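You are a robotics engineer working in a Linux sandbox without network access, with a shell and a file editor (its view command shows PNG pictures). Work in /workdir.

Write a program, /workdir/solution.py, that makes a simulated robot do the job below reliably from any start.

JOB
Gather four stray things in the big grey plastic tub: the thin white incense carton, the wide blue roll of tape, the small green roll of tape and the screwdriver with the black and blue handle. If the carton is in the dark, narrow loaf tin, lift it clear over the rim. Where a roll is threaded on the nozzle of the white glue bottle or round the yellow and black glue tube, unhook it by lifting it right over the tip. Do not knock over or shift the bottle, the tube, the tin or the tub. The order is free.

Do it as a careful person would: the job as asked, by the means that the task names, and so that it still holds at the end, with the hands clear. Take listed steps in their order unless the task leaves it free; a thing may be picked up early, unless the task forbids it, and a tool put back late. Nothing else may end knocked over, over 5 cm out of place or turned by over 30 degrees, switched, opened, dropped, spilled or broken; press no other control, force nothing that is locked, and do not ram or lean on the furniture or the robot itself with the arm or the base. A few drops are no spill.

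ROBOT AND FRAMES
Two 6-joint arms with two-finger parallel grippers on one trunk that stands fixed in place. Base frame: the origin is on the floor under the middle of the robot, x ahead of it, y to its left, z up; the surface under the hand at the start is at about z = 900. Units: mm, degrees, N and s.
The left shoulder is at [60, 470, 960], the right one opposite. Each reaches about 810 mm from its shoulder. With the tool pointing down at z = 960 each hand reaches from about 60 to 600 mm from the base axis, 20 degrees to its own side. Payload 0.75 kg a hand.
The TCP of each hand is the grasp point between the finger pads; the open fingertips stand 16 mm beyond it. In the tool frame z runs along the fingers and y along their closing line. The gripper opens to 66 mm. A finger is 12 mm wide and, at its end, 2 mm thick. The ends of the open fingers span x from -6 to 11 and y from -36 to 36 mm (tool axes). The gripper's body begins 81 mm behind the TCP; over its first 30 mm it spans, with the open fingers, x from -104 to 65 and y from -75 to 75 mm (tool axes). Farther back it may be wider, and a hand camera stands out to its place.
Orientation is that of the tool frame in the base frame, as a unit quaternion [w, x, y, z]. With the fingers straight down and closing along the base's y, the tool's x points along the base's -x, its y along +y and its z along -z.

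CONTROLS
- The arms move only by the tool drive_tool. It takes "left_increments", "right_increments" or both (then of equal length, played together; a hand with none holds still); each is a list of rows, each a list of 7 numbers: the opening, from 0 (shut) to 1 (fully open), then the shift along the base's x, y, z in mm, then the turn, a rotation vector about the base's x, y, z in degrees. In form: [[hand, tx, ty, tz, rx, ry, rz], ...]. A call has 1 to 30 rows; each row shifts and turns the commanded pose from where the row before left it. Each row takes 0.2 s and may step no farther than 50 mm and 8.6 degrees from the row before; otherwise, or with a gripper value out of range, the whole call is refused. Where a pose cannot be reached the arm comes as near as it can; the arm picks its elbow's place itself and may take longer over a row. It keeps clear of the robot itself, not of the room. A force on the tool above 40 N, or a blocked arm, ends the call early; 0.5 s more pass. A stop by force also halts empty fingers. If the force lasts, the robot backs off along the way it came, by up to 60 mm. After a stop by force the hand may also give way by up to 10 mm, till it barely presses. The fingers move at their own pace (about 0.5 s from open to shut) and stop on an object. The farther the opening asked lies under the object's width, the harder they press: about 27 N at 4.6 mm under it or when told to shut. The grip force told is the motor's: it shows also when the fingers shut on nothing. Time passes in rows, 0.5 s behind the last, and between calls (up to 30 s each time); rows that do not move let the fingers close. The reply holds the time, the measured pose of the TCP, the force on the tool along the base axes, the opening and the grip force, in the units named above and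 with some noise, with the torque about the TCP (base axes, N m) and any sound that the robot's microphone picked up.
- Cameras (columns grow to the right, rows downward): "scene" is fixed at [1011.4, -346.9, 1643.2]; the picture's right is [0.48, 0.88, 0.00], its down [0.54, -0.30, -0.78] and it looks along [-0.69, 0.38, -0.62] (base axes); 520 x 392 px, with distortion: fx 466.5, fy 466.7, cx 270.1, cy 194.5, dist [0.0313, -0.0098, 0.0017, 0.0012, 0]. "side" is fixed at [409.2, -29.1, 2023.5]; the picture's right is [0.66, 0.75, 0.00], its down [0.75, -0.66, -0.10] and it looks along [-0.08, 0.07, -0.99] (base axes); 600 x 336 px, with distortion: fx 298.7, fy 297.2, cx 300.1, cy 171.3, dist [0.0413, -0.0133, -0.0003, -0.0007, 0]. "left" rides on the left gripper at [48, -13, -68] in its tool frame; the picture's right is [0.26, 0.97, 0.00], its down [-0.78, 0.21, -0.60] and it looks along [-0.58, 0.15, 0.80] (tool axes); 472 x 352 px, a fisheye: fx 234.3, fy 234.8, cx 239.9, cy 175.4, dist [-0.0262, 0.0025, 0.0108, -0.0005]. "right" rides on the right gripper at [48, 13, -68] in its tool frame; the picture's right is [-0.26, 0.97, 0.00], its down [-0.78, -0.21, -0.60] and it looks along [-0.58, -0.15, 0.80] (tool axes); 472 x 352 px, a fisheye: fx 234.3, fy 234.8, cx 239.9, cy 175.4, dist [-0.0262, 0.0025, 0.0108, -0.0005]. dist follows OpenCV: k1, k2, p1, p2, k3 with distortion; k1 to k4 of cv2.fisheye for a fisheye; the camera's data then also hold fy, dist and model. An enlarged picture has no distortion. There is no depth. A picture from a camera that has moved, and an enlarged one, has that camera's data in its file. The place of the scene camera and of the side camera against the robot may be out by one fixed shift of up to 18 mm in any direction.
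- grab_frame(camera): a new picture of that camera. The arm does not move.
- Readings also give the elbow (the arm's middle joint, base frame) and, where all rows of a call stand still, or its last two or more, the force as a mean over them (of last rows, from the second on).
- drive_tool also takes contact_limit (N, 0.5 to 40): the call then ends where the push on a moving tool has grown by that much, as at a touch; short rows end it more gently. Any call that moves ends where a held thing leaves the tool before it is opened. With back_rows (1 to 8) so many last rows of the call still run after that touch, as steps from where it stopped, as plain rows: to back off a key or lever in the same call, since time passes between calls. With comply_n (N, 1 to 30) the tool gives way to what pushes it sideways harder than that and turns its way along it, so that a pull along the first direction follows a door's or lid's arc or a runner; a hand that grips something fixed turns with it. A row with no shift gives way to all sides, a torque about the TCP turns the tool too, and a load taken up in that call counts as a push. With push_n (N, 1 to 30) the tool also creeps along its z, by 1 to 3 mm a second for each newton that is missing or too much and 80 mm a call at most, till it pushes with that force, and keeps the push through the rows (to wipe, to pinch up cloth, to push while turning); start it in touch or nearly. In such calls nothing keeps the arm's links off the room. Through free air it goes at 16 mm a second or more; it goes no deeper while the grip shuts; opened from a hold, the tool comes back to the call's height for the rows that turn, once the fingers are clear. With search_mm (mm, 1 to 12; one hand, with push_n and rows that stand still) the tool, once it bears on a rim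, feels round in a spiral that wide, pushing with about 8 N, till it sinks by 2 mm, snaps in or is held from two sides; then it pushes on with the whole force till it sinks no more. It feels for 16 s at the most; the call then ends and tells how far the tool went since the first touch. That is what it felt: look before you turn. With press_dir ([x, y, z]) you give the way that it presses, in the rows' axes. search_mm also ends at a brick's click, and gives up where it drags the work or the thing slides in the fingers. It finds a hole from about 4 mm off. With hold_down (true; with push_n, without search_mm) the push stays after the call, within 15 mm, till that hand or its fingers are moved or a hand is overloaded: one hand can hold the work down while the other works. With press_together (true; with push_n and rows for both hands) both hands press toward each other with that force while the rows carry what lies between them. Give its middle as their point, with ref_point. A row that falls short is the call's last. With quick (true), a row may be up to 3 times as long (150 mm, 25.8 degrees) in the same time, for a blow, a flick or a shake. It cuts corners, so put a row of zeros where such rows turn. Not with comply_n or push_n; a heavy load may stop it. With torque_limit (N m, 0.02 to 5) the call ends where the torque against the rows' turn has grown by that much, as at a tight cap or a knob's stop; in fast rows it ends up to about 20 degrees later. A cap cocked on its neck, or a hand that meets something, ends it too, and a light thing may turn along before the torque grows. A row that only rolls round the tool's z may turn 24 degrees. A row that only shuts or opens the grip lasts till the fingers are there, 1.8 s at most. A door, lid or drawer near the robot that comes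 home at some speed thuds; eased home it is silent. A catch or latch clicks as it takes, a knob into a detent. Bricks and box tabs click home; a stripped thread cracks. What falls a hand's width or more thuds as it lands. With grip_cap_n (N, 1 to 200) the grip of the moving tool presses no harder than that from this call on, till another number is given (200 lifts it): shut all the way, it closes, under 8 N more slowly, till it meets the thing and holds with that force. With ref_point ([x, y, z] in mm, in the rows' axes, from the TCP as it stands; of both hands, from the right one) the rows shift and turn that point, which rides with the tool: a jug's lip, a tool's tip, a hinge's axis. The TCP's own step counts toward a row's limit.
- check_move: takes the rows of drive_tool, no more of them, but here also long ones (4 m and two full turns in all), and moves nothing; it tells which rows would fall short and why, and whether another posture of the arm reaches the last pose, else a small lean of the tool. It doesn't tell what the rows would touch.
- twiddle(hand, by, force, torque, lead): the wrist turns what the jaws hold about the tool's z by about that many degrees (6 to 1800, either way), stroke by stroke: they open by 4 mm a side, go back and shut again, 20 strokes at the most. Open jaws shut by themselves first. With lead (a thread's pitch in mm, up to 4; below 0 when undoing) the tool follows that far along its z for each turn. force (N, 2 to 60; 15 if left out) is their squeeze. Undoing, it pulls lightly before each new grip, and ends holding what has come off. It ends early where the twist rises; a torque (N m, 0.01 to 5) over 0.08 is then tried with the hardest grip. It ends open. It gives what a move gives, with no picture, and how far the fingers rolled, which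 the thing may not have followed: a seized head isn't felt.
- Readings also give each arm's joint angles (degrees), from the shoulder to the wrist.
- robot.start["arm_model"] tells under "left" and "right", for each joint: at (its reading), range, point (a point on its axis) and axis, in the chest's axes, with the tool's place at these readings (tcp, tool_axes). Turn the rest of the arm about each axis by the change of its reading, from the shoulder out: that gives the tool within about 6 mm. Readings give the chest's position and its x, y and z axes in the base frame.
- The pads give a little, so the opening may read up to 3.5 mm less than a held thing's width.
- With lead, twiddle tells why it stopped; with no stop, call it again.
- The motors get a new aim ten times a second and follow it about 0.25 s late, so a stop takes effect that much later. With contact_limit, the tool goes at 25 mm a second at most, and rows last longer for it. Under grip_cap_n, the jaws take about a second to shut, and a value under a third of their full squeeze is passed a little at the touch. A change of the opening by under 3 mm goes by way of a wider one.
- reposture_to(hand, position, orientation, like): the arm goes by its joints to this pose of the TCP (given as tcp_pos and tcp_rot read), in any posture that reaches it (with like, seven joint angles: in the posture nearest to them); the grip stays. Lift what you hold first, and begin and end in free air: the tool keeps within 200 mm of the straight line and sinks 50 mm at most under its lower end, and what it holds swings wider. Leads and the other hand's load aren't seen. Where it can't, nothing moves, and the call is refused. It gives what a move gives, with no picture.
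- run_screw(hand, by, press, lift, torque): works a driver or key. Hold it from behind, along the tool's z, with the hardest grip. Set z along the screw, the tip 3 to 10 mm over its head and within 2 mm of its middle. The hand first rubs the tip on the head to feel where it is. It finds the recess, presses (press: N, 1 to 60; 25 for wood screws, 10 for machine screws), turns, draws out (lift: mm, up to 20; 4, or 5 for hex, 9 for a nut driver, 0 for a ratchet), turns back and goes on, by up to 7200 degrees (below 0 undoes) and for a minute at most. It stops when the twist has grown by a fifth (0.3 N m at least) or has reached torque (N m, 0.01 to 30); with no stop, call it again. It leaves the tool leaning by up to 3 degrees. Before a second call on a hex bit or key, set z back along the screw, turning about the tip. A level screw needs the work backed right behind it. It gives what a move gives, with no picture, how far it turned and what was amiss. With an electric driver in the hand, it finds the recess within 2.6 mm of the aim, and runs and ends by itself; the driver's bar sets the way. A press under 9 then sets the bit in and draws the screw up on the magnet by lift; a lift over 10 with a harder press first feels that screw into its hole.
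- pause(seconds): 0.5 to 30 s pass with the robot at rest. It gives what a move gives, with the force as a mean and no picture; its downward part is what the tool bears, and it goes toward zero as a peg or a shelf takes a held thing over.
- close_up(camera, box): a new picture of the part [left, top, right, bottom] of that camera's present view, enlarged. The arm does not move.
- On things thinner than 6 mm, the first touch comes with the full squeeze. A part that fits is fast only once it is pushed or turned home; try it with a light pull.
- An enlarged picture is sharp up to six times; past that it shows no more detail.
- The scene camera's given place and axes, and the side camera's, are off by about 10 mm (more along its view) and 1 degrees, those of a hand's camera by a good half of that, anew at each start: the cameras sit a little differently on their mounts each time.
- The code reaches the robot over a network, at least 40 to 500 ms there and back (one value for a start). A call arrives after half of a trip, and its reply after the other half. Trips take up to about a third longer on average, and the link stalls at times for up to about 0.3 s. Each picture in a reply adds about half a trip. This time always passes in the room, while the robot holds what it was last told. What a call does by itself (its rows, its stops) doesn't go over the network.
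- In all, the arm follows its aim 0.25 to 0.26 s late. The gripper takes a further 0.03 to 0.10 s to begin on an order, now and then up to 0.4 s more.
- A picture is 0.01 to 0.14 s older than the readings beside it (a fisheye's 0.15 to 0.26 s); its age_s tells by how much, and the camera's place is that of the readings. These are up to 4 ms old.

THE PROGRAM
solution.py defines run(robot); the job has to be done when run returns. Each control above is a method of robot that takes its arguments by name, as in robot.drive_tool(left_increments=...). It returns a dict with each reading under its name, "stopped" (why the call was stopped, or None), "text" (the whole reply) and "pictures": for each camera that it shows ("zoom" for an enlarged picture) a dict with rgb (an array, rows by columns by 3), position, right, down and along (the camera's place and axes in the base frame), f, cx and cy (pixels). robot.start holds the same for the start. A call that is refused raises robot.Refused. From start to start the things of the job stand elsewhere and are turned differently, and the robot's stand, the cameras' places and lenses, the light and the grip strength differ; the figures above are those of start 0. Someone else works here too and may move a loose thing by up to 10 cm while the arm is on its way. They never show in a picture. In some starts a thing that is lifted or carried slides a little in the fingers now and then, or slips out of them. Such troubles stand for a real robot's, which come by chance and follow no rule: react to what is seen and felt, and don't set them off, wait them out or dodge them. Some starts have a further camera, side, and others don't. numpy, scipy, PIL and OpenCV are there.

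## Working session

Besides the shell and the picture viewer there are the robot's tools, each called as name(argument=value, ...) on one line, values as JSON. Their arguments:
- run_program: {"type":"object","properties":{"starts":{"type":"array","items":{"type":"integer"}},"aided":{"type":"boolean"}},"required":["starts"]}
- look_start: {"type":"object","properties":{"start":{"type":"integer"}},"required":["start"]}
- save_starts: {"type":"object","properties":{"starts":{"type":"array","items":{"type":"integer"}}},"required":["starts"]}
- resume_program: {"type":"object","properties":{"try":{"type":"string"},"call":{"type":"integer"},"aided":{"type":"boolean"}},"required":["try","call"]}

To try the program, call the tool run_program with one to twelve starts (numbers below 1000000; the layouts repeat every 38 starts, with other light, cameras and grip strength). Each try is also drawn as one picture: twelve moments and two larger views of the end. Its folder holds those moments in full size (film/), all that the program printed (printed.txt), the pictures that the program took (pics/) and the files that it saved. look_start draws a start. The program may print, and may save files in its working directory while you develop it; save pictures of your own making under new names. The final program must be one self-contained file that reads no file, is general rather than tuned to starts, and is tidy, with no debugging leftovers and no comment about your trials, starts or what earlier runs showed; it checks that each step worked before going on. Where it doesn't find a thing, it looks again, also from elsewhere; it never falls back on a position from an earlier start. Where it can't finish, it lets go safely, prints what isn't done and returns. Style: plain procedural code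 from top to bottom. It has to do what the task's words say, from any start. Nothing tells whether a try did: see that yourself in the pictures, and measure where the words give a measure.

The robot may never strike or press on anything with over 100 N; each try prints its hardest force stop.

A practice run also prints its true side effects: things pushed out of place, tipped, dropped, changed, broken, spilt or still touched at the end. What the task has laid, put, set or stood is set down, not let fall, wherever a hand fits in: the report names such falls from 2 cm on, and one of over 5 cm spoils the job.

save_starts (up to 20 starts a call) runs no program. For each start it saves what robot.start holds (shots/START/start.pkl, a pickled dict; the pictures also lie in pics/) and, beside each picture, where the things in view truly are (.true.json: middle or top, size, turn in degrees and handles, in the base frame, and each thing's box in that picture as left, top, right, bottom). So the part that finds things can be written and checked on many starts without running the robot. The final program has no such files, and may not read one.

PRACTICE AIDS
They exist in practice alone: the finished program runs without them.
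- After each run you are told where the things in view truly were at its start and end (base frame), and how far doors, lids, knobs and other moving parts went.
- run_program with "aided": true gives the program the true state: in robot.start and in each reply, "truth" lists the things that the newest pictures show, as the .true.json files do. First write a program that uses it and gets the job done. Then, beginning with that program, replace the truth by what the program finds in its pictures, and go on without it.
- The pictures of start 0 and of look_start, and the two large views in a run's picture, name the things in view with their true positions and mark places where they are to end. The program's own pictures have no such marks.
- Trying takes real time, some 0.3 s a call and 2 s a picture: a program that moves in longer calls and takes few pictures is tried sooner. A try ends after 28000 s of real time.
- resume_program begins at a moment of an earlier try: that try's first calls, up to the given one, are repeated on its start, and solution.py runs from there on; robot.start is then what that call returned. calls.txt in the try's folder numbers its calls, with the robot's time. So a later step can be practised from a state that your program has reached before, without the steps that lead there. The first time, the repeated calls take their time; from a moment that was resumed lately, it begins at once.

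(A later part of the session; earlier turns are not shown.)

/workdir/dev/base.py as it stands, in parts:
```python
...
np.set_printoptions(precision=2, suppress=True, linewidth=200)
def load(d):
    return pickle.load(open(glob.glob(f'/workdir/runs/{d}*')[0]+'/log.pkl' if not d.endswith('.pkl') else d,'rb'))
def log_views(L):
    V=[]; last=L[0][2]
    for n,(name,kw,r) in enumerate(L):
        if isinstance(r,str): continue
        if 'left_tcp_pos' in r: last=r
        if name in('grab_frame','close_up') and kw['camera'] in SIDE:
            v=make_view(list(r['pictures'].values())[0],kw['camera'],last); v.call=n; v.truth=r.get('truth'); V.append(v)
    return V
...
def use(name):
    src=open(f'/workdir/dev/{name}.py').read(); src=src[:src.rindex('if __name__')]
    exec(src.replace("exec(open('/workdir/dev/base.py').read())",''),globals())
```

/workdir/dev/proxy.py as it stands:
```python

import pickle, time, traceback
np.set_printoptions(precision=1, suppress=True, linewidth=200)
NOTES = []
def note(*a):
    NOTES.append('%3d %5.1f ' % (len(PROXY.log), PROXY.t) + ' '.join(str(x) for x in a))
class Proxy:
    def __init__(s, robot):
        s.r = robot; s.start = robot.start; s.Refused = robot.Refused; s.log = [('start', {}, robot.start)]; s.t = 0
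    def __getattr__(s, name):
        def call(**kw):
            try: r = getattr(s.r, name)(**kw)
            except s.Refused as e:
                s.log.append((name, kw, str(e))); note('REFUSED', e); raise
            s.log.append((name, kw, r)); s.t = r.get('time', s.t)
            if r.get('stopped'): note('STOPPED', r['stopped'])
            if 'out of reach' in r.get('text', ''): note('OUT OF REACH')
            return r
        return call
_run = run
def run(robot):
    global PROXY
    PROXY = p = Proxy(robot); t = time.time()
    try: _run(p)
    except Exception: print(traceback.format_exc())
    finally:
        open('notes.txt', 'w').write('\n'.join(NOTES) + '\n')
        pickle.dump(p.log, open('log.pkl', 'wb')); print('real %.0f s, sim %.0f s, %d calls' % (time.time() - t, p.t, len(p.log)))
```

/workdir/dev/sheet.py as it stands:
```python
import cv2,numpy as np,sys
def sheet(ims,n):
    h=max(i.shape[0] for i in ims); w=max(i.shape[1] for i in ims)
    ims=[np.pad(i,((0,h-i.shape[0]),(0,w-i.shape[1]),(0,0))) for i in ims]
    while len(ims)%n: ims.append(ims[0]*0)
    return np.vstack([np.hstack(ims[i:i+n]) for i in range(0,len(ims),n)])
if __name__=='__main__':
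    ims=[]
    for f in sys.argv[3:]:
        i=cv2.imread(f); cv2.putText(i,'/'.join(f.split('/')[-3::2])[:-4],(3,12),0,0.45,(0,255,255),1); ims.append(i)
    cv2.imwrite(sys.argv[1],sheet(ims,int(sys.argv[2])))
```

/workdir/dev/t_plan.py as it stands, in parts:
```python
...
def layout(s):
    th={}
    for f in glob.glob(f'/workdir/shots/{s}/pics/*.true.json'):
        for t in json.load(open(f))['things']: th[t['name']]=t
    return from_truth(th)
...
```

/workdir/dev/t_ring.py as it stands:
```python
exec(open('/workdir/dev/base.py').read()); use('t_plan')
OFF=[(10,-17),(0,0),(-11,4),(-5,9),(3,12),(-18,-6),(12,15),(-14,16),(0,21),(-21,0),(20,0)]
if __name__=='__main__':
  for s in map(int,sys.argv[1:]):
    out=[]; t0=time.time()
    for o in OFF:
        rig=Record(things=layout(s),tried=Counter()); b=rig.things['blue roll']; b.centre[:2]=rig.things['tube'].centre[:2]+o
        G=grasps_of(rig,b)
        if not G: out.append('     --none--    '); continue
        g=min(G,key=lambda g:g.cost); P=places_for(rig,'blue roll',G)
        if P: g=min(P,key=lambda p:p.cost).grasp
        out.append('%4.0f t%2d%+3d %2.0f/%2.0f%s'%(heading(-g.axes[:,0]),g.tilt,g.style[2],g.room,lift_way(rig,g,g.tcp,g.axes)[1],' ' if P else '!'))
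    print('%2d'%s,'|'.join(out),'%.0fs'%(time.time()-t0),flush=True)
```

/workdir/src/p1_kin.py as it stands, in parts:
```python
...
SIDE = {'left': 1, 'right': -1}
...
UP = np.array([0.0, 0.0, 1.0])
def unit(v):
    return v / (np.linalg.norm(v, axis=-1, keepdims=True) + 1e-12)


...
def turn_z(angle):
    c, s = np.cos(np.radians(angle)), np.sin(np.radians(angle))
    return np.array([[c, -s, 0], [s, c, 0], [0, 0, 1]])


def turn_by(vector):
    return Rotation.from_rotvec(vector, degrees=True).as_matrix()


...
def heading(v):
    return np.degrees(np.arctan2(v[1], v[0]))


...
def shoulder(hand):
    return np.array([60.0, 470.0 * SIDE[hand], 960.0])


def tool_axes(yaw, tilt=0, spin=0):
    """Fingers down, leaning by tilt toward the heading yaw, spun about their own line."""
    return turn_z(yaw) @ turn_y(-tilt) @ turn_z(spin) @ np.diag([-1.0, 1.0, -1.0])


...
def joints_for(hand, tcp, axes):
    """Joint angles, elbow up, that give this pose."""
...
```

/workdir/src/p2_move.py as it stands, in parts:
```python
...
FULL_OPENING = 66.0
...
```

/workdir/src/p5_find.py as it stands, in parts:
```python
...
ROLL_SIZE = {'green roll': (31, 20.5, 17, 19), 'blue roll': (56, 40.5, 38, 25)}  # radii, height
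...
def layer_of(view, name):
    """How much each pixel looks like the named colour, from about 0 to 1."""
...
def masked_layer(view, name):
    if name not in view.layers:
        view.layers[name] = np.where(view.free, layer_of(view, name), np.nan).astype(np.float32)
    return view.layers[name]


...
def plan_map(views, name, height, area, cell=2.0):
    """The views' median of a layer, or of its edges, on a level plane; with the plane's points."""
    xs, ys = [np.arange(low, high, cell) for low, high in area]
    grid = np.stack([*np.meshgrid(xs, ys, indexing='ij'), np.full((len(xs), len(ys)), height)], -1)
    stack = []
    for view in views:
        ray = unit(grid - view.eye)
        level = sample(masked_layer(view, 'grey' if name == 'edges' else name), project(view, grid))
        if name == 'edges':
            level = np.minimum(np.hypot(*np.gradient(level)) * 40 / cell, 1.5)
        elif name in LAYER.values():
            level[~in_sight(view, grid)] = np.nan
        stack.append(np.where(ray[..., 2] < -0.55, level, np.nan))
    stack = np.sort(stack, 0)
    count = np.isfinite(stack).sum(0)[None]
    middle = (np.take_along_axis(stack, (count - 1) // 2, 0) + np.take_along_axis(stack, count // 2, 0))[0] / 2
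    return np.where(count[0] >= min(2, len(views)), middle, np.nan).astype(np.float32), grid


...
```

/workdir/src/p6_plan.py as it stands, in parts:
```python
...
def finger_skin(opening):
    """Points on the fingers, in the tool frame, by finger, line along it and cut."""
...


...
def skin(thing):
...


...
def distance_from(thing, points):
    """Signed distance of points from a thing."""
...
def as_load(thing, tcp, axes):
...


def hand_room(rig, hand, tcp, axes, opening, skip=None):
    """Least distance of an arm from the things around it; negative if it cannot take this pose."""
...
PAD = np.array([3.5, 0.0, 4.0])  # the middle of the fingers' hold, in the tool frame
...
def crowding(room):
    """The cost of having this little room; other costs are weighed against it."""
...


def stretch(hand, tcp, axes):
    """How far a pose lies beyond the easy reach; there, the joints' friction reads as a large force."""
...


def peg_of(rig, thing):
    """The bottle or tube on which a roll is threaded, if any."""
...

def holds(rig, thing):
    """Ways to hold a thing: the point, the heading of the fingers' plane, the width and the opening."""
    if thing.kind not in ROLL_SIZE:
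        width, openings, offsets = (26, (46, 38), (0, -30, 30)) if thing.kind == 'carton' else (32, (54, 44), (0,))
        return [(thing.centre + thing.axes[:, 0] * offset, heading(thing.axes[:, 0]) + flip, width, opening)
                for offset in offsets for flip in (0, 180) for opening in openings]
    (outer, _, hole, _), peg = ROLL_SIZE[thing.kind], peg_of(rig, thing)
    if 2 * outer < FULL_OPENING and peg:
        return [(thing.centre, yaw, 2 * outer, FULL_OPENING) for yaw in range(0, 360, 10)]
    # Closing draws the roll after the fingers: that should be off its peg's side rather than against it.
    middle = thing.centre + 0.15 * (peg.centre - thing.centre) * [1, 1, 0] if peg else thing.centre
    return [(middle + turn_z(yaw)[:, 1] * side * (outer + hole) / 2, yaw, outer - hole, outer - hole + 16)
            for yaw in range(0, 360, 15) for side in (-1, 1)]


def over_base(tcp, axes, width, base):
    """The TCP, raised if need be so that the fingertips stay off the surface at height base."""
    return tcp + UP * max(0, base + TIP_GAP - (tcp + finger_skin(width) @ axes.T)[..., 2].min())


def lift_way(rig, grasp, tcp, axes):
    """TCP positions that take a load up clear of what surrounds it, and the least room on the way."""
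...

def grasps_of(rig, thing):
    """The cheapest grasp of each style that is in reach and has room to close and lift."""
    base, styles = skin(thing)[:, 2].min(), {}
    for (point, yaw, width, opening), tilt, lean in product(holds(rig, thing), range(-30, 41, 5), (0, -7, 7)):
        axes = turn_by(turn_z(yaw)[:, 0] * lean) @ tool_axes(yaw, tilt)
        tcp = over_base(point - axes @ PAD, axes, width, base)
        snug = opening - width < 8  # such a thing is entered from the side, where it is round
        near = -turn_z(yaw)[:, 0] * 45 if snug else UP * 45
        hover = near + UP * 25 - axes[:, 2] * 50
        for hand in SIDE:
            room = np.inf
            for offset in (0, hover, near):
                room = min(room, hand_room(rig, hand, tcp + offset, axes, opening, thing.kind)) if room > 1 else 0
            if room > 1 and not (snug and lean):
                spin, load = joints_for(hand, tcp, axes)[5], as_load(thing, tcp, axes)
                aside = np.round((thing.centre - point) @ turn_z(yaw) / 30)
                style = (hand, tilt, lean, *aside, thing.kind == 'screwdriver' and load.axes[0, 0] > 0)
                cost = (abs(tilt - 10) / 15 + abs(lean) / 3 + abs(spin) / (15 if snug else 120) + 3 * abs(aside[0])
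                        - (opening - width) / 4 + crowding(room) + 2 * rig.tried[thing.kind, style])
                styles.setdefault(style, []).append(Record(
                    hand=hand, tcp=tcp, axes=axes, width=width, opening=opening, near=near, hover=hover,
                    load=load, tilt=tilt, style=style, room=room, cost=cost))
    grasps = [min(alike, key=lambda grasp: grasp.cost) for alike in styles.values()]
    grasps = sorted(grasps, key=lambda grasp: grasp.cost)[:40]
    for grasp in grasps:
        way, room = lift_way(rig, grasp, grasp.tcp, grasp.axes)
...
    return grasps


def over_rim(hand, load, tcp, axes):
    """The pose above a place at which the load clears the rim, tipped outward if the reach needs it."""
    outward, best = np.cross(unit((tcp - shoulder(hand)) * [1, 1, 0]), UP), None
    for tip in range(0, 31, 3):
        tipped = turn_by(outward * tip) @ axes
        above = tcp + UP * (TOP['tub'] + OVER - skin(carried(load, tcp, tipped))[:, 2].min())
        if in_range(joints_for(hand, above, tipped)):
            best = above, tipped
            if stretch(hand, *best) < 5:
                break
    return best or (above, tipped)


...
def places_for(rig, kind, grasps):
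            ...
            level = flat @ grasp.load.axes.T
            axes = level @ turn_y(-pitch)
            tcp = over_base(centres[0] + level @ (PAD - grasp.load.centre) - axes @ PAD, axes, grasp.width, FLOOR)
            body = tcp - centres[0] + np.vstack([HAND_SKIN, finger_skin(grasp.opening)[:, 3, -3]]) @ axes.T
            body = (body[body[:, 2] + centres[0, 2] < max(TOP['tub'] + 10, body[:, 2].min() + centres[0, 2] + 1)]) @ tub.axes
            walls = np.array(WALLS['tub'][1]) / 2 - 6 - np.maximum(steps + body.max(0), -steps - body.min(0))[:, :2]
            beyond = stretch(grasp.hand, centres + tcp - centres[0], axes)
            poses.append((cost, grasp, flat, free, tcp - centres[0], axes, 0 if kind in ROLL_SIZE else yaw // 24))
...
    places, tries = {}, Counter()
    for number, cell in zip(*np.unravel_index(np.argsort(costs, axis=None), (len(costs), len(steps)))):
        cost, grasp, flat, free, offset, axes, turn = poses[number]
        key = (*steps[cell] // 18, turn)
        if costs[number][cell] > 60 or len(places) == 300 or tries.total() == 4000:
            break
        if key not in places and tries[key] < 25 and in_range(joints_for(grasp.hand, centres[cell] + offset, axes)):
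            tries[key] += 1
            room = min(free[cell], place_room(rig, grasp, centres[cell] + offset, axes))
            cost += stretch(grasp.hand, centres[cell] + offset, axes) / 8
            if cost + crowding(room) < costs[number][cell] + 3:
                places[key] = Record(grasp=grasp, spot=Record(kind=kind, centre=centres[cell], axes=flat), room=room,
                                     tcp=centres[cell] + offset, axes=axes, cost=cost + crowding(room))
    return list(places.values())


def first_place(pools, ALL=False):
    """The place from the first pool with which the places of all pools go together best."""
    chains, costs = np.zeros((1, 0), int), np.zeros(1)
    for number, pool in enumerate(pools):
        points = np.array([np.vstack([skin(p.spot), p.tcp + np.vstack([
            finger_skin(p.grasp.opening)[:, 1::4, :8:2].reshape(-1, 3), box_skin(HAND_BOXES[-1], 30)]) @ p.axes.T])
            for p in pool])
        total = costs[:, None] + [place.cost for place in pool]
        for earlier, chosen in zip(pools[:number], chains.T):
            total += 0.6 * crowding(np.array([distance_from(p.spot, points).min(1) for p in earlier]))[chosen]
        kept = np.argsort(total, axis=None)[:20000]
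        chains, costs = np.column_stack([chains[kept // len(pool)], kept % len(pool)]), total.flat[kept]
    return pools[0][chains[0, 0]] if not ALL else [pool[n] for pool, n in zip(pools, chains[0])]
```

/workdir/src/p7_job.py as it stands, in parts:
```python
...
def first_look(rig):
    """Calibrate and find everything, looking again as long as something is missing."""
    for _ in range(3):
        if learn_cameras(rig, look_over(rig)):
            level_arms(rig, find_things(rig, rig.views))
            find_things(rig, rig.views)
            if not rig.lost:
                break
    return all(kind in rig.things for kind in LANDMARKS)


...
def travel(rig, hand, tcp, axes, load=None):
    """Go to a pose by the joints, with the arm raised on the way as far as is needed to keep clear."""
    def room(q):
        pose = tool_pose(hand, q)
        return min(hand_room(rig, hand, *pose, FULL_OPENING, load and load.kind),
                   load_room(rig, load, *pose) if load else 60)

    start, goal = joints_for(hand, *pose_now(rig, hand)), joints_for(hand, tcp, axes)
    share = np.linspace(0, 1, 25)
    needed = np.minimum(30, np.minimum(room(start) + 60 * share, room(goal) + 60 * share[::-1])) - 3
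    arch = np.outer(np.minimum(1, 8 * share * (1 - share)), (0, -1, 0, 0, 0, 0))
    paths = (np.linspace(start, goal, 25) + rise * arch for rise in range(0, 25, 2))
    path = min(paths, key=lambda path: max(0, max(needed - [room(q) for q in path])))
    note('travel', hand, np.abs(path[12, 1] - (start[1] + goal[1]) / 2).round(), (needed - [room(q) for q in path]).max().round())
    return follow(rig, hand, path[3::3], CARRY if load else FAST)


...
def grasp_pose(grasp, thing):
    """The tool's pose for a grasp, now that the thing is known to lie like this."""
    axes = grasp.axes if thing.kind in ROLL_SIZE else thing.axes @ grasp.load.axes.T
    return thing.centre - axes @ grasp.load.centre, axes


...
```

```bash
cd /workdir && python - <<'E'
p='src/p6_plan.py'; s=open(p).read()
a=s.index("def holds"); b=s.index("def over_base")
s=s[:a]+'''def holds(rig, thing):
    """Ways to hold a thing: the point, the heading of the fingers' plane and its lean, width and opening."""
    if thing.kind not in ROLL_SIZE:
        width, openings, offsets = (26, (46, 38), (0, -30, 30)) if thing.kind == 'carton' else (32, (54, 44), (0,))
        return [(thing.centre + thing.axes[:, 0] * offset, heading(thing.axes[:, 0]) + flip, lean, width, opening)
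                for offset, flip, lean, opening in product(offsets, (0, 180), (0, -7, 7), openings)]
    (outer, _, hole, _), peg = ROLL_SIZE[thing.kind], peg_of(rig, thing)
    if 2 * outer < FULL_OPENING and peg:
        return [(thing.centre, yaw, 0, 2 * outer, FULL_OPENING) for yaw in range(0, 360, 10)]
    # Closing draws the roll after the fingers: that should be off its peg's side rather than against it.
    middle = thing.centre + 0.15 * (peg.centre - thing.centre) * [1, 1, 0] if peg else thing.centre
    radial = [thing.axes[:, :2] @ (turn_z(yaw)[:, 1] @ thing.axes[:, :2]) for yaw in range(0, 360, 15)]
    return [(middle + unit(way) * side * (outer + hole) / 2, heading(way) - 90, -side * lean,
             outer - hole, outer - hole + 16 + lean // 4)
            for way, side, lean in product(radial, (-1, 1), (0, 7, 14, 21))]


'''+s[b:]
a=s.index("def grasps_of"); b=s.index("def over_rim")
s=s[:a]+'''def grasps_of(rig, thing):
    """The cheapest grasp of each style that is in reach and has room to close and lift."""
    base, styles = skin(thing)[:, 2].min(), {}
    hands = [hand for hand in SIDE if np.linalg.norm(thing.centre - shoulder(hand)) < 780]
    for (point, yaw, lean, width, opening), tilt in product(holds(rig, thing), range(-30, 46, 5)):
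        axes = turn_by(turn_z(yaw)[:, 0] * lean) @ tool_axes(yaw, tilt)
        tcp = over_base(point - axes @ PAD, axes, width, base)
        snug = opening - width < 8  # such a thing is entered from the side, where it is round
        near = -turn_z(yaw)[:, 0] * 45 if snug else UP * 45
        hover = near + UP * 25 - axes[:, 2] * 50
        for hand in hands:
            room = np.inf
            for offset in (0, near, hover):
                room = min(room, hand_room(rig, hand, tcp + offset, axes, opening, thing.kind)) if room > 1 else 0
            if room <= 1:
                continue
            aside = np.round((thing.centre - point) @ turn_z(yaw)[:, :2] / 30)
            style = (hand, tilt, lean, *aside, thing.kind == 'screwdriver' and thing.axes[:, 0] @ axes[:, 0] > 0)
            cost = (abs(tilt - 10) / 15 + abs(lean) / 3 + 3 * abs(aside[0]) - (opening - width) / 5
                    + abs(joints_for(hand, tcp, axes)[5]) / (15 if snug else 120)
                    + crowding(room) + 2 * rig.tried[thing.kind, style])
            if style not in styles or cost < styles[style].cost:
                # A roll that is pinched by its wall tips with the leaning fingers.
                tipping = turn_by(turn_z(yaw)[:, 0] * np.sign(lean) * max(abs(lean) - 5, 0) * (thing.kind in ROLL_SIZE))
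                held = Record(kind=thing.kind, centre=point + tipping @ (thing.centre - point), axes=tipping @ thing.axes)
                styles[style] = Record(hand=hand, tcp=tcp, axes=axes, width=width, opening=opening, near=near,
                                       hover=hover, thing=thing, load=as_load(held, tcp, axes),
                                       tilt=tilt, style=style, room=room, cost=cost)
    grasps = sorted(styles.values(), key=lambda grasp: grasp.cost)[:30]
    for grasp in grasps:
        way, room = lift_way(rig, grasp, grasp.tcp, grasp.axes)
        grasp.cost += crowding(room) + stretch(grasp.hand, way, grasp.axes).max() / 8
    return grasps


'''+s[b:]
s=s.replace('''            costs.append(cost + crowding(np.minimum(free, walls.min(1))) + beyond / 8 + 100 * (beyond > 23))
    places, tries = {}, Counter()
    for number, cell in zip(*np.unravel_index(np.argsort(costs, axis=None), (len(costs), len(steps)))):
''','''            costs.append(np.float32(cost + crowding(np.minimum(free, walls.min(1))) + beyond / 8 + 100 * (beyond > 23)))
    places, tries, costs = {}, Counter(), np.reshape(costs, (-1, len(steps)))
    affordable = np.flatnonzero(costs < 60)
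    for index in affordable[np.argsort(costs.flat[affordable])]:
        number, cell = divmod(index, len(steps))
''')
s=s.replace("if costs[number][cell] > 60 or len(places) == 300 or tries.total() == 4000:","if len(places) == 300 or tries.total() == 3000:")
s=s.replace("costs[number][cell] + 3","costs[number, cell] + 3")
s=s.replace('''    chains, costs = np.zeros((1, 0), int), np.zeros(1)''','''    chains, costs = np.zeros((1, 0), int), np.zeros(1, np.float32)''')
s=s.replace('''total = costs[:, None] + [place.cost for place in pool]''','''total = costs[:, None] + np.float32([place.cost for place in pool])''')
s=s.replace('''crowding(np.array([distance_from(p.spot, points).min(1) for p in earlier]))[chosen]''','''np.float32(crowding(np.array([distance_from(p.spot, points).min(1) for p in earlier])))[chosen]''')
s=s.replace("[:20000]","[:10000]")
open(p,'w').write(s)

p='src/p7_job.py'; s=open(p).read()
s=s.replace('''    axes = grasp.axes if thing.kind in ROLL_SIZE else thing.axes @ grasp.load.axes.T
    return thing.centre - axes @ grasp.load.centre, axes
''','''    turn = np.eye(3) if thing.kind in ROLL_SIZE else thing.axes @ grasp.thing.axes.T
    return thing.centre + turn @ (grasp.tcp - grasp.thing.centre), turn @ grasp.axes
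''')
s=s.replace('''    paths = (np.linspace(start, goal, 25) + rise * arch for rise in range(0, 25, 2))
    path = min(paths, key=lambda path: max(0, max(needed - [room(q) for q in path])))
    note('travel', hand, np.abs(path[12, 1] - (start[1] + goal[1]) / 2).round(), (needed - [room(q) for q in path]).max().round())
''','''    options = []
    for rise in range(0, 25, 2):
        path = np.linspace(start, goal, 25) + rise * arch
        options.append((max(needed - [room(q) for q in path]), rise, path))
        if options[-1][0] <= 0:
            break
    lack, rise, path = min(options)
    note('travel', hand, rise, round(lack))
''')
s=s.replace('''            if not rig.lost:
                break
''','''            if not rig.lost:
                break
    rig.views.clear()
''')
open(p,'w').write(s)
p='src/p5_find.py'; s=open(p).read()
s=s.replace("        view.layers[name] = np.where(view.free, layer_of(view, name), np.nan).astype(np.float32)","        view.layers = {name: np.where(view.free, layer_of(view, name), np.nan).astype(np.float32)}")
s=s.replace("np.where(ray[..., 2] < -0.55, level, np.nan))","np.where(ray[..., 2] < -0.55, level, np.nan).astype(np.float32))")
open(p,'w').write(s)

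# the proxy streams its log to disk
s='''
import pickle, time, traceback, resource
np.set_printoptions(precision=1, suppress=True, linewidth=300, legacy='1.25')
def note(*a):
    with open('notes.txt', 'a') as f: f.write('%3d %5.1f ' % (PROXY.n, PROXY.t) + ' '.join('%.1f' % x if isinstance(x, float) else str(x) for x in a) + '\\n')
class Proxy:
    def __init__(s, robot):
        s.r = robot; s.start = robot.start; s.Refused = robot.Refused; s.n = 0; s.t = 0; s.f = open('log.pkl', 'wb'); open('notes.txt', 'w'); s.keep('start', {}, robot.start)
    def keep(s, *entry):
        pickle.dump(entry, s.f); s.f.flush(); s.n += 1
    def __getattr__(s, name):
        def call(**kw):
            try: r = getattr(s.r, name)(**kw)
            except s.Refused as e:
                s.keep(name, kw, str(e)); note('REFUSED', e); raise
            s.keep(name, kw, r); s.t = r.get('time', s.t)
            if r.get('stopped'): note('STOPPED', r['stopped'][:75])
            if 'out of reach' in r.get('text', ''): note('OUT OF REACH')
            return r
        return call
_run = run
def run(robot):
    global PROXY
    PROXY = p = Proxy(robot); t = time.time()
    try: _run(p)
    except Exception: print(traceback.format_exc())
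    finally:
        note('real %.0f s, cpu %.0f s, %d MB' % (time.time() - t, time.process_time(), resource.getrusage(0).ru_maxrss / 1000))
'''
open('dev/proxy.py','w').write(s)
s=open('dev/base.py').read()
a=s.index("def load(d)"); b=s.index("def log_views")
s=s[:a]+'''def load(d):
    f=open(glob.glob(f'/workdir/runs/{d}*')[0]+'/log.pkl' if not d.endswith('.pkl') else d,'rb'); L=[]
    try:
        while True: L.append(pickle.load(f))
    except (EOFError,pickle.UnpicklingError): pass
    return L[0] if isinstance(L[0],list) else L
'''+s[b:]
open('dev/base.py','w').write(s)
E
export OMP_NUM_THREADS=1 OPENBLAS_NUM_THREADS=1; (python dev/t_ring.py 8 14 20 2 > /tmp/a.txt & python dev/t_ring.py 12 7 17 22 > /tmp/b.txt; wait); cat /tmp/a.txt /tmp/b.txt
```

```text
 8   54 t40 +7 12/13 | -71 t40+14  6/18 |  51 t40 -7 11/18 |  56 t40-14 11/17 |  59 t35-21  8/15 | -30 t45 +0 13/16 |     --none--    |  51 t40 -7 12/18 |  56 t40-14  6/17 |  45 t35 +0 12/16 |  -9 t-25+14  3/ 9  84s
14  105 t45 +0 12/16 |  76 t45+14  7/18 |  55 t35-14 12/17 |  56 t40-14 11/17 |  59 t35-21  8/15 |  45 t40 +0 12/17 |  90 t45 +0  2/16 |  55 t35-14 14/17 |  56 t40-14  6/17 |  45 t40 +0 14/17 |  90 t45 +0 11/15  94s
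20   39 t40 +7 10/10 | -71 t40+14  6/18 |  55 t35-14 12/17 |  56 t40-14 11/17 |  59 t35-21  8/15 |  45 t40 +0 12/17 |     --none--    |  55 t35-14 14/17 |  56 t40-14  6/17 |  45 t40 +0 14/17 |  -6 t-25+21  2/ 9  87s
 2   54 t40 +7 12/13 | -71 t40+14  6/18 |  51 t40 -7 11/18 |  59 t35-21 15/15 |  59 t35-21  8/15 |  60 t40 +0 12/15 |     --none--    |  51 t40 -7 12/18 |  74 t35-21  6/16 |  60 t40 +0 14/16 |   9 t-25+21  8/ 9  90s
12   54 t40 +7 12/13 | 104 t45-14  7/18 |  51 t40 -7 11/18 |  59 t35-21 15/15 |  59 t35-21  8/15 |  45 t40 +0 12/17 |     --none--    |  45 t40 +0 10/17 |  59 t35-21  5/15 |  45 t40 +0 14/17 |  60 t45 +0  4/11  83s
 7   90 t45 +0 12/14 | -71 t40+14  6/18 |  55 t35-14 12/17 |  56 t40-14 11/17 |  59 t35-21  8/15 |  45 t40 +0 12/17 |  90 t45 +0  2/16 |  45 t40 +0 10/17 |  56 t40-14  6/17 |  45 t40 +0 14/17 |  90 t45 +0  9/15  90s
17   54 t40 +7 12/12 |  74 t35-21  7/15 |  72 t30-21 10/14 |  74 t35-21  9/15 |  74 t35-21  3/-1!|  75 t40 +0 11/14 |     --none--    |  87 t30-21 11/ 2 |     --none--    |  75 t40 +0 12/13 |  75 t40 +0  2/12  82s
22   39 t40 +7 10/10 | -71 t40+14  6/18 | -56 t40+14 12/17 |  57 t30-21 11/15 |  57 t30-21  4/15 | -30 t45 +0 13/16 | 113 t20+21  5/13 |  69 t25-21 13/16 |  59 t35-21  5/15 | -30 t45 +0 13/16 | 105 t 0+21  5/16  89s
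```

```bash
cd /workdir && cat > /tmp/x.py <<'E'
exec(open('/workdir/dev/base.py').read()); use('t_plan')
from scipy.optimize import differential_evolution
TIP=np.array([5.0,0,12.0])
def pose(b,x,side):
    az,tilt,lean,back,depth,extra,bias=x
    axes=turn_by(turn_z(az)[:,0]*-side*lean)@tool_axes(az,tilt)
    p=b.centre+turn_z(az)[:,1]*side*(47+bias)-turn_z(az)[:,0]*back; tcp=p-axes@TIP
    tips=(tcp+finger_skin(18)[:,:,0]@axes.T)[...,2].min(1)
    tcp=tcp+UP*(925-depth-tips.max())
    return tcp,axes,round(18+extra),tips.min()+925-depth-tips.max()
def value(x,rig,b,side,full=False):
    tcp,axes,o,low=pose(b,x,side)
    r=hand_room(rig,'right',tcp,axes,o,'blue roll')
    if r>-20: r=min(r,hand_room(rig,'right',tcp+UP*45,axes,o,'blue roll'))
    own=distance_from(b,tcp+finger_skin(o).reshape(-1,3)@axes.T).min()
    if full: return r,own
    return -min(r,14)+3*max(3-own,0)+3*max(902-low,0)+0.02*abs(x[2])+0.01*x[1]-0.05*x[4]+0.02*abs(x[3])
for s in map(int,sys.argv[1:]):
  for o in [(10,13),(20,0),(0,21),(0,0),(10,-17)]:
    rig=Record(things=layout(s)); b=rig.things['blue roll']; b.centre[:2]=rig.things['tube'].centre[:2]+o; out=[]
    for side in (-1,1):
        r=differential_evolution(value,[(-150,150),(-35,55),(-7,21),(-12,8),(11,22),(10,22),(-3,3)],args=(rig,b,side),maxiter=60,popsize=14,seed=1,polish=False,tol=0)
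        out.append((r.fun,side,r.x))
    f,side,x=min(out,key=lambda t:t[0]); print(s,o,'side',side,'az %.0f t %.0f lean %.0f back %.0f depth %.0f extra %.0f bias %.0f'%tuple(x),'room %.1f own %.1f'%value(x,rig,b,side,True),flush=True)
E
export OMP_NUM_THREADS=1 OPENBLAS_NUM_THREADS=1; (python /tmp/x.py 8 20 > /tmp/a.txt & python /tmp/x.py 17 22 > /tmp/b.txt; wait); cat /tmp/a.txt /tmp/b.txt
cat > /tmp/y.py <<'E'
exec(open('/workdir/dev/base.py').read()); use('t_plan')
rig=Record(things=layout(8),tried=Counter()); b=rig.things['blue roll']
for g in grasps_of(rig,b)[:8]: print(g.style[:3],'room %.0f own %.1f'%(g.room,distance_from(b,g.tcp+finger_skin(g.opening).reshape(-1,3)@g.axes.T).min()),g.tcp[2].round())
E
python /tmp/y.py
```

```text
8 (10, 13) side 1 az 45 t 37 lean 21 back 6 depth 11 extra 20 bias 2 room 13.1 own 3.0
8 (20, 0) side -1 az -13 t -20 lean 21 back -6 depth 13 extra 22 bias 2 room 14.1 own 3.1
8 (0, 21) side 1 az 117 t -21 lean 21 back -12 depth 12 extra 22 bias -3 room 14.0 own 3.2
8 (0, 0) side 1 az 45 t 34 lean 19 back -0 depth 12 extra 17 bias 3 room 14.1 own 3.1
8 (10, -17) side -1 az -11 t -26 lean 12 back 0 depth 18 extra 22 bias 1 room 14.6 own 3.1
20 (10, 13) side -1 az 89 t -23 lean 1 back -10 depth 11 extra 22 bias -1 room 7.5 own 3.0
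20 (20, 0) side -1 az -27 t -15 lean 21 back -12 depth 11 extra 22 bias -1 room 8.7 own 3.2
20 (0, 21) side 1 az 116 t -21 lean 21 back -12 depth 13 extra 22 bias -2 room 14.1 own 3.1
20 (0, 0) side -1 az -45 t 34 lean 19 back 0 depth 12 extra 17 bias 3 room 14.0 own 3.0
20 (10, -17) side -1 az 42 t 37 lean 8 back 0 depth 20 extra 17 bias -1 room 14.1 own 3.0
17 (10, 13) side -1 az 69 t 46 lean 14 back 7 depth 11 extra 19 bias -1 room 9.7 own 3.1
17 (20, 0) side -1 az -5 t -20 lean 20 back -1 depth 15 extra 21 bias 2 room 14.0 own 3.0
17 (0, 21) side 1 az 136 t -18 lean 21 back -12 depth 12 extra 22 bias -2 room 8.4 own 3.1
17 (0, 0) side -1 az -42 t 32 lean 20 back 0 depth 12 extra 17 bias 3 room 14.0 own 3.0
17 (10, -17) side -1 az -31 t -33 lean 8 back 1 depth 17 extra 22 bias -2 room 14.7 own 3.2
22 (10, 13) side -1 az 106 t 8 lean 21 back 1 depth 11 extra 19 bias 3 room 10.8 own 4.0
22 (20, 0) side -1 az 108 t 3 lean 20 back -7 depth 12 extra 22 bias 3 room 14.1 own 3.6
22 (0, 21) side 1 az 118 t -22 lean 20 back -12 depth 11 extra 21 bias -2 room 14.1 own 3.0
22 (0, 0) side -1 az -44 t 35 lean 18 back 0 depth 12 extra 17 bias 3 room 14.0 own 3.1
22 (10, -17) side -1 az -42 t -32 lean 10 back -1 depth 15 extra 22 bias -1 room 14.1 own 3.0
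('right', 40, 7) room 12 own 4.6 921.0
('right', 35, 7) room 10 own 4.1 921.0
('right', 40, 14) room 12 own 3.3 922.0
('right', -30, 14) room 12 own 4.8 917.0
('right', 40, 0) room 8 own 3.2 919.0
('right', 45, -7) room 9 own 3.1 920.0
('right', -30, 21) room 14 own 3.8 917.0
('right', 30, -21) room 13 own 3.4 923.0
```

```bash
cd /workdir && wc -l src/*.py && cat src/p0_head.py src/p1_kin.py src/p2_move.py
```

```text
   19 src/p0_head.py
   87 src/p1_kin.py
   89 src/p2_move.py
  161 src/p3_cam.py
   83 src/p4_survey.py
  288 src/p5_find.py
  301 src/p6_plan.py
  298 src/p7_job.py
 1326 total
"""Gather the carton, both rolls of tape and the screwdriver in the grey tub.

The arms first look over the bench.  Those pictures show how the joints and the hand
cameras differ from their readings, and where everything stands.  Each thing is then looked
at from close by, picked up, set down on the floor of the tub and looked for there.
Units: mm, degrees, N.  Poses are true poses in the base frame unless they are called read.
"""
from collections import Counter
from functools import cache
from itertools import product
from types import SimpleNamespace as Record

import cv2
import numpy as np
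from scipy.linalg import eigvalsh
from scipy.sparse import csr_matrix
from scipy.sparse.csgraph import connected_components
from scipy.spatial.transform import Rotation

# ---------------------------------------------------------------- geometry of the arms

SIDE = {'left': 1, 'right': -1}
UPPER_ARM, FOREARM, WRIST, ELBOW_BEND = 305.85, 300.0, 199.74, 11.227
JOINT_LOW = np.array([-110, -75, 29, -60, 12, -168])
JOINT_HIGH = np.array([110, 66, 150, 60, 122, 168])
EASY_REACH = 575.0  # of the wrist from the shoulder; the elbow's least bend allows 23 more
UP = np.array([0.0, 0.0, 1.0])


def unit(v):
    return v / (np.linalg.norm(v, axis=-1, keepdims=True) + 1e-12)


def turn_y(angle):
    c, s = np.cos(np.radians(angle)), np.sin(np.radians(angle))
    return np.array([[c, 0, s], [0, 1, 0], [-s, 0, c]])


def turn_z(angle):
    c, s = np.cos(np.radians(angle)), np.sin(np.radians(angle))
    return np.array([[c, -s, 0], [s, c, 0], [0, 0, 1]])


def turn_by(vector):
    return Rotation.from_rotvec(vector, degrees=True).as_matrix()


def turn_between(before, after):
    return Rotation.from_matrix(after @ before.T).as_rotvec(degrees=True)


def heading(v):
    return np.degrees(np.arctan2(v[1], v[0]))


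def wrap(angle, period=360):
    return (angle + period / 2) % period - period / 2


def shoulder(hand):
    return np.array([60.0, 470.0 * SIDE[hand], 960.0])


def tool_axes(yaw, tilt=0, spin=0):
    """Fingers down, leaning by tilt toward the heading yaw, spun about their own line."""
    return turn_z(yaw) @ turn_y(-tilt) @ turn_z(spin) @ np.diag([-1.0, 1.0, -1.0])


def arm_points(hand, q):
    """Elbow, wrist, TCP and tool axes at the six joint angles q."""
    sense = -SIDE[hand]
    waist = turn_z(sense * q[0])
    elbow = shoulder(hand) + waist @ turn_y(q[1] + ELBOW_BEND)[:, 2] * UPPER_ARM
    forearm = waist @ turn_y(q[1] + q[2])
    wrist = elbow + forearm[:, 2] * FOREARM
    axes = forearm @ turn_z(sense * q[3]) @ turn_y(q[4]) @ turn_z(sense * q[5])
    return elbow, wrist, wrist + axes[:, 2] * WRIST, axes


def tool_pose(hand, q):
    return arm_points(hand, q)[2:]


def joints_for(hand, tcp, axes):
    """Joint angles, elbow up, that give this pose."""
    sense = -SIDE[hand]
    wrist = tcp - axes[:, 2] * WRIST - shoulder(hand)
    cosine = (wrist @ wrist - UPPER_ARM ** 2 - FOREARM ** 2) / (2 * UPPER_ARM * FOREARM)
    bend = np.arccos(np.clip(cosine, -1, 1))
    lean = (np.arctan2(np.hypot(*wrist[:2]), wrist[2])
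            - np.arctan2(FOREARM * np.sin(bend), UPPER_ARM + FOREARM * np.cos(bend)))
    bend, lean = np.degrees([bend, lean])
    rest = (turn_z(heading(wrist)) @ turn_y(lean + bend)).T @ axes
    return np.array([sense * heading(wrist), lean - ELBOW_BEND, bend + ELBOW_BEND,
                     sense * heading(rest[:2, 2]), np.degrees(np.arccos(np.clip(rest[2, 2], -1, 1))),
                     sense * heading([-rest[2, 0], rest[2, 1]])])


def in_range(q):
    return bool(np.all(q > JOINT_LOW) and np.all(q < JOINT_HIGH))


def read_joints(reply, hand):
    return np.array(reply[hand + '_joint angles'], float)[[0, 1, 3, 4, 5, 6]]


# ---------------------------------------------------------------- moving the arms

FULL_OPENING = 66.0
FAST, CARRY, STEADY, SLOW = 40, 25, 12, 5  # mm a row


def true_pose(hand, read, errors):
    tcp, axes = tool_pose(hand, read + errors[:6])
    return tcp - UP * errors[12], axes


def as_read(rig, hand, q):
    """What the joints read when the arm truly has this posture."""
    tcp, axes = tool_pose(hand, q)
    return joints_for(hand, tcp + UP * rig.errors[hand][12], axes) - rig.errors[hand][:6]


def pose_now(rig, hand):
    return true_pose(hand, read_joints(rig.reply, hand), rig.errors[hand])


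def joint_lags(rig, hand, q):
    """Friction and weight leave each joint off its aim: by row 0 as it rises, row 1 as it falls."""
    _, wrist, tcp, _ = arm_points(hand, q)
    wrist_out, tcp_out = [np.linalg.norm((p - shoulder(hand))[:2]) / 1000 for p in (wrist, tcp)]
    droop = 1.5 * (tcp_out - wrist_out)
    return rig.lag[hand] + [[-0.2, -0.15 + 0.7 * wrist_out, 0.0, -0.1, droop - 0.22, -0.2],
                            [0.2, 0.7 + 3.3 * wrist_out, 0.8, 0.1, droop + 0.15, 0.2]]


def reposture(rig, hand, q):
    """Go by the joints to a posture in free air, which also settles what the arm's aim is."""
    aim = as_read(rig, hand, q)
    tcp, axes = tool_pose(hand, aim)
    x, y, z, w = Rotation.from_matrix(axes).as_quat()
    rig.reply = rig.robot.reposture_to(hand=hand, position=tcp.tolist(), orientation=[w, x, y, z],
                                       like=np.insert(aim, 2, 0).tolist())
    rig.aim[hand] = aim


def lead_aims(rig, hand, path, step):
    """Aims, one a row, that draw the joints along the path; and each joint's last one-way run."""
    last, aims, run = read_joints(rig.reply, hand), [rig.aim[hand]], np.zeros(6)
    for q in [as_read(rig, hand, q) for q in np.reshape(path, (-1, 6))]:
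        moves = np.abs(q - last) > 0.06
        lead = -np.where(q > last, *joint_lags(rig, hand, q))
        taken_up = np.where(moves, last + lead, aims[-1])
        if step < FAST and np.abs(taken_up - aims[-1]).max() > 0.6:
            aims.append(taken_up)
        start, goal = aims[-1], np.where(moves, q + lead, taken_up)
        poses = [tool_pose(hand, a) for a in np.linspace(start, goal, 5)]
        size = max(max(np.linalg.norm(p1 - p0), 5 * np.linalg.norm(turn_between(r0, r1)))
                   for (p0, r0), (p1, r1) in zip(poses, poses[1:]))
        aims += list(np.linspace(start, goal, int(4 * size / step) + 2)[1:])
        run = np.where(moves, np.where((q - last) * run > 0, run, 0) + q - last, run)
        last = np.where(moves, q, last)
    return aims, run


def drive(rig, paths, step=FAST, **options):
    """Take each named arm through its joint positions.  False if the move was stopped."""
    plans = {hand: lead_aims(rig, hand, path, step) for hand, path in paths.items()}
    count = max(len(aims) for aims, _ in plans.values()) + 1
    rows = {}
    for hand, (aims, _) in plans.items():
        poses = [tool_pose(hand, a) for a in aims + aims[-1:] * (count - len(aims))]
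        rows[hand + '_increments'] = [
            [rig.opening[hand] / FULL_OPENING, *(p1 - p0).tolist(), *turn_between(r0, r1).tolist()]
            for (p0, r0), (p1, r1) in zip(poses, poses[1:])]
    for first in range(0, count - 1, 30):
        rig.reply = rig.robot.drive_tool(**{k: v[first:first + 30] for k, v in rows.items()}, **options)
        if rig.reply['stopped']:
            rig.aim.update({hand: read_joints(rig.reply, hand) for hand in paths})
            return False
    for hand, (aims, run) in plans.items():
        rig.aim[hand] = aims[-1]
        surprise = read_joints(rig.reply, hand) - aims[-1] - joint_lags(rig, hand, aims[-1])
        rig.lag[hand] += np.clip(surprise, -0.5, 0.5) * [run > 0.25, run < -0.25] * (0.7 if step < FAST else 0.25)
    return True


def straight(hand, start, end, spacing=10):
    """Joint positions along the straight way between two poses."""
    shift, turn = end[0] - start[0], turn_between(start[1], end[1])
    count = int(max(np.linalg.norm(shift), 5 * np.linalg.norm(turn)) / spacing) + 1
    return np.array([joints_for(hand, start[0] + t * shift, turn_by(t * turn) @ start[1])
                     for t in np.arange(1, count + 1) / count])
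```

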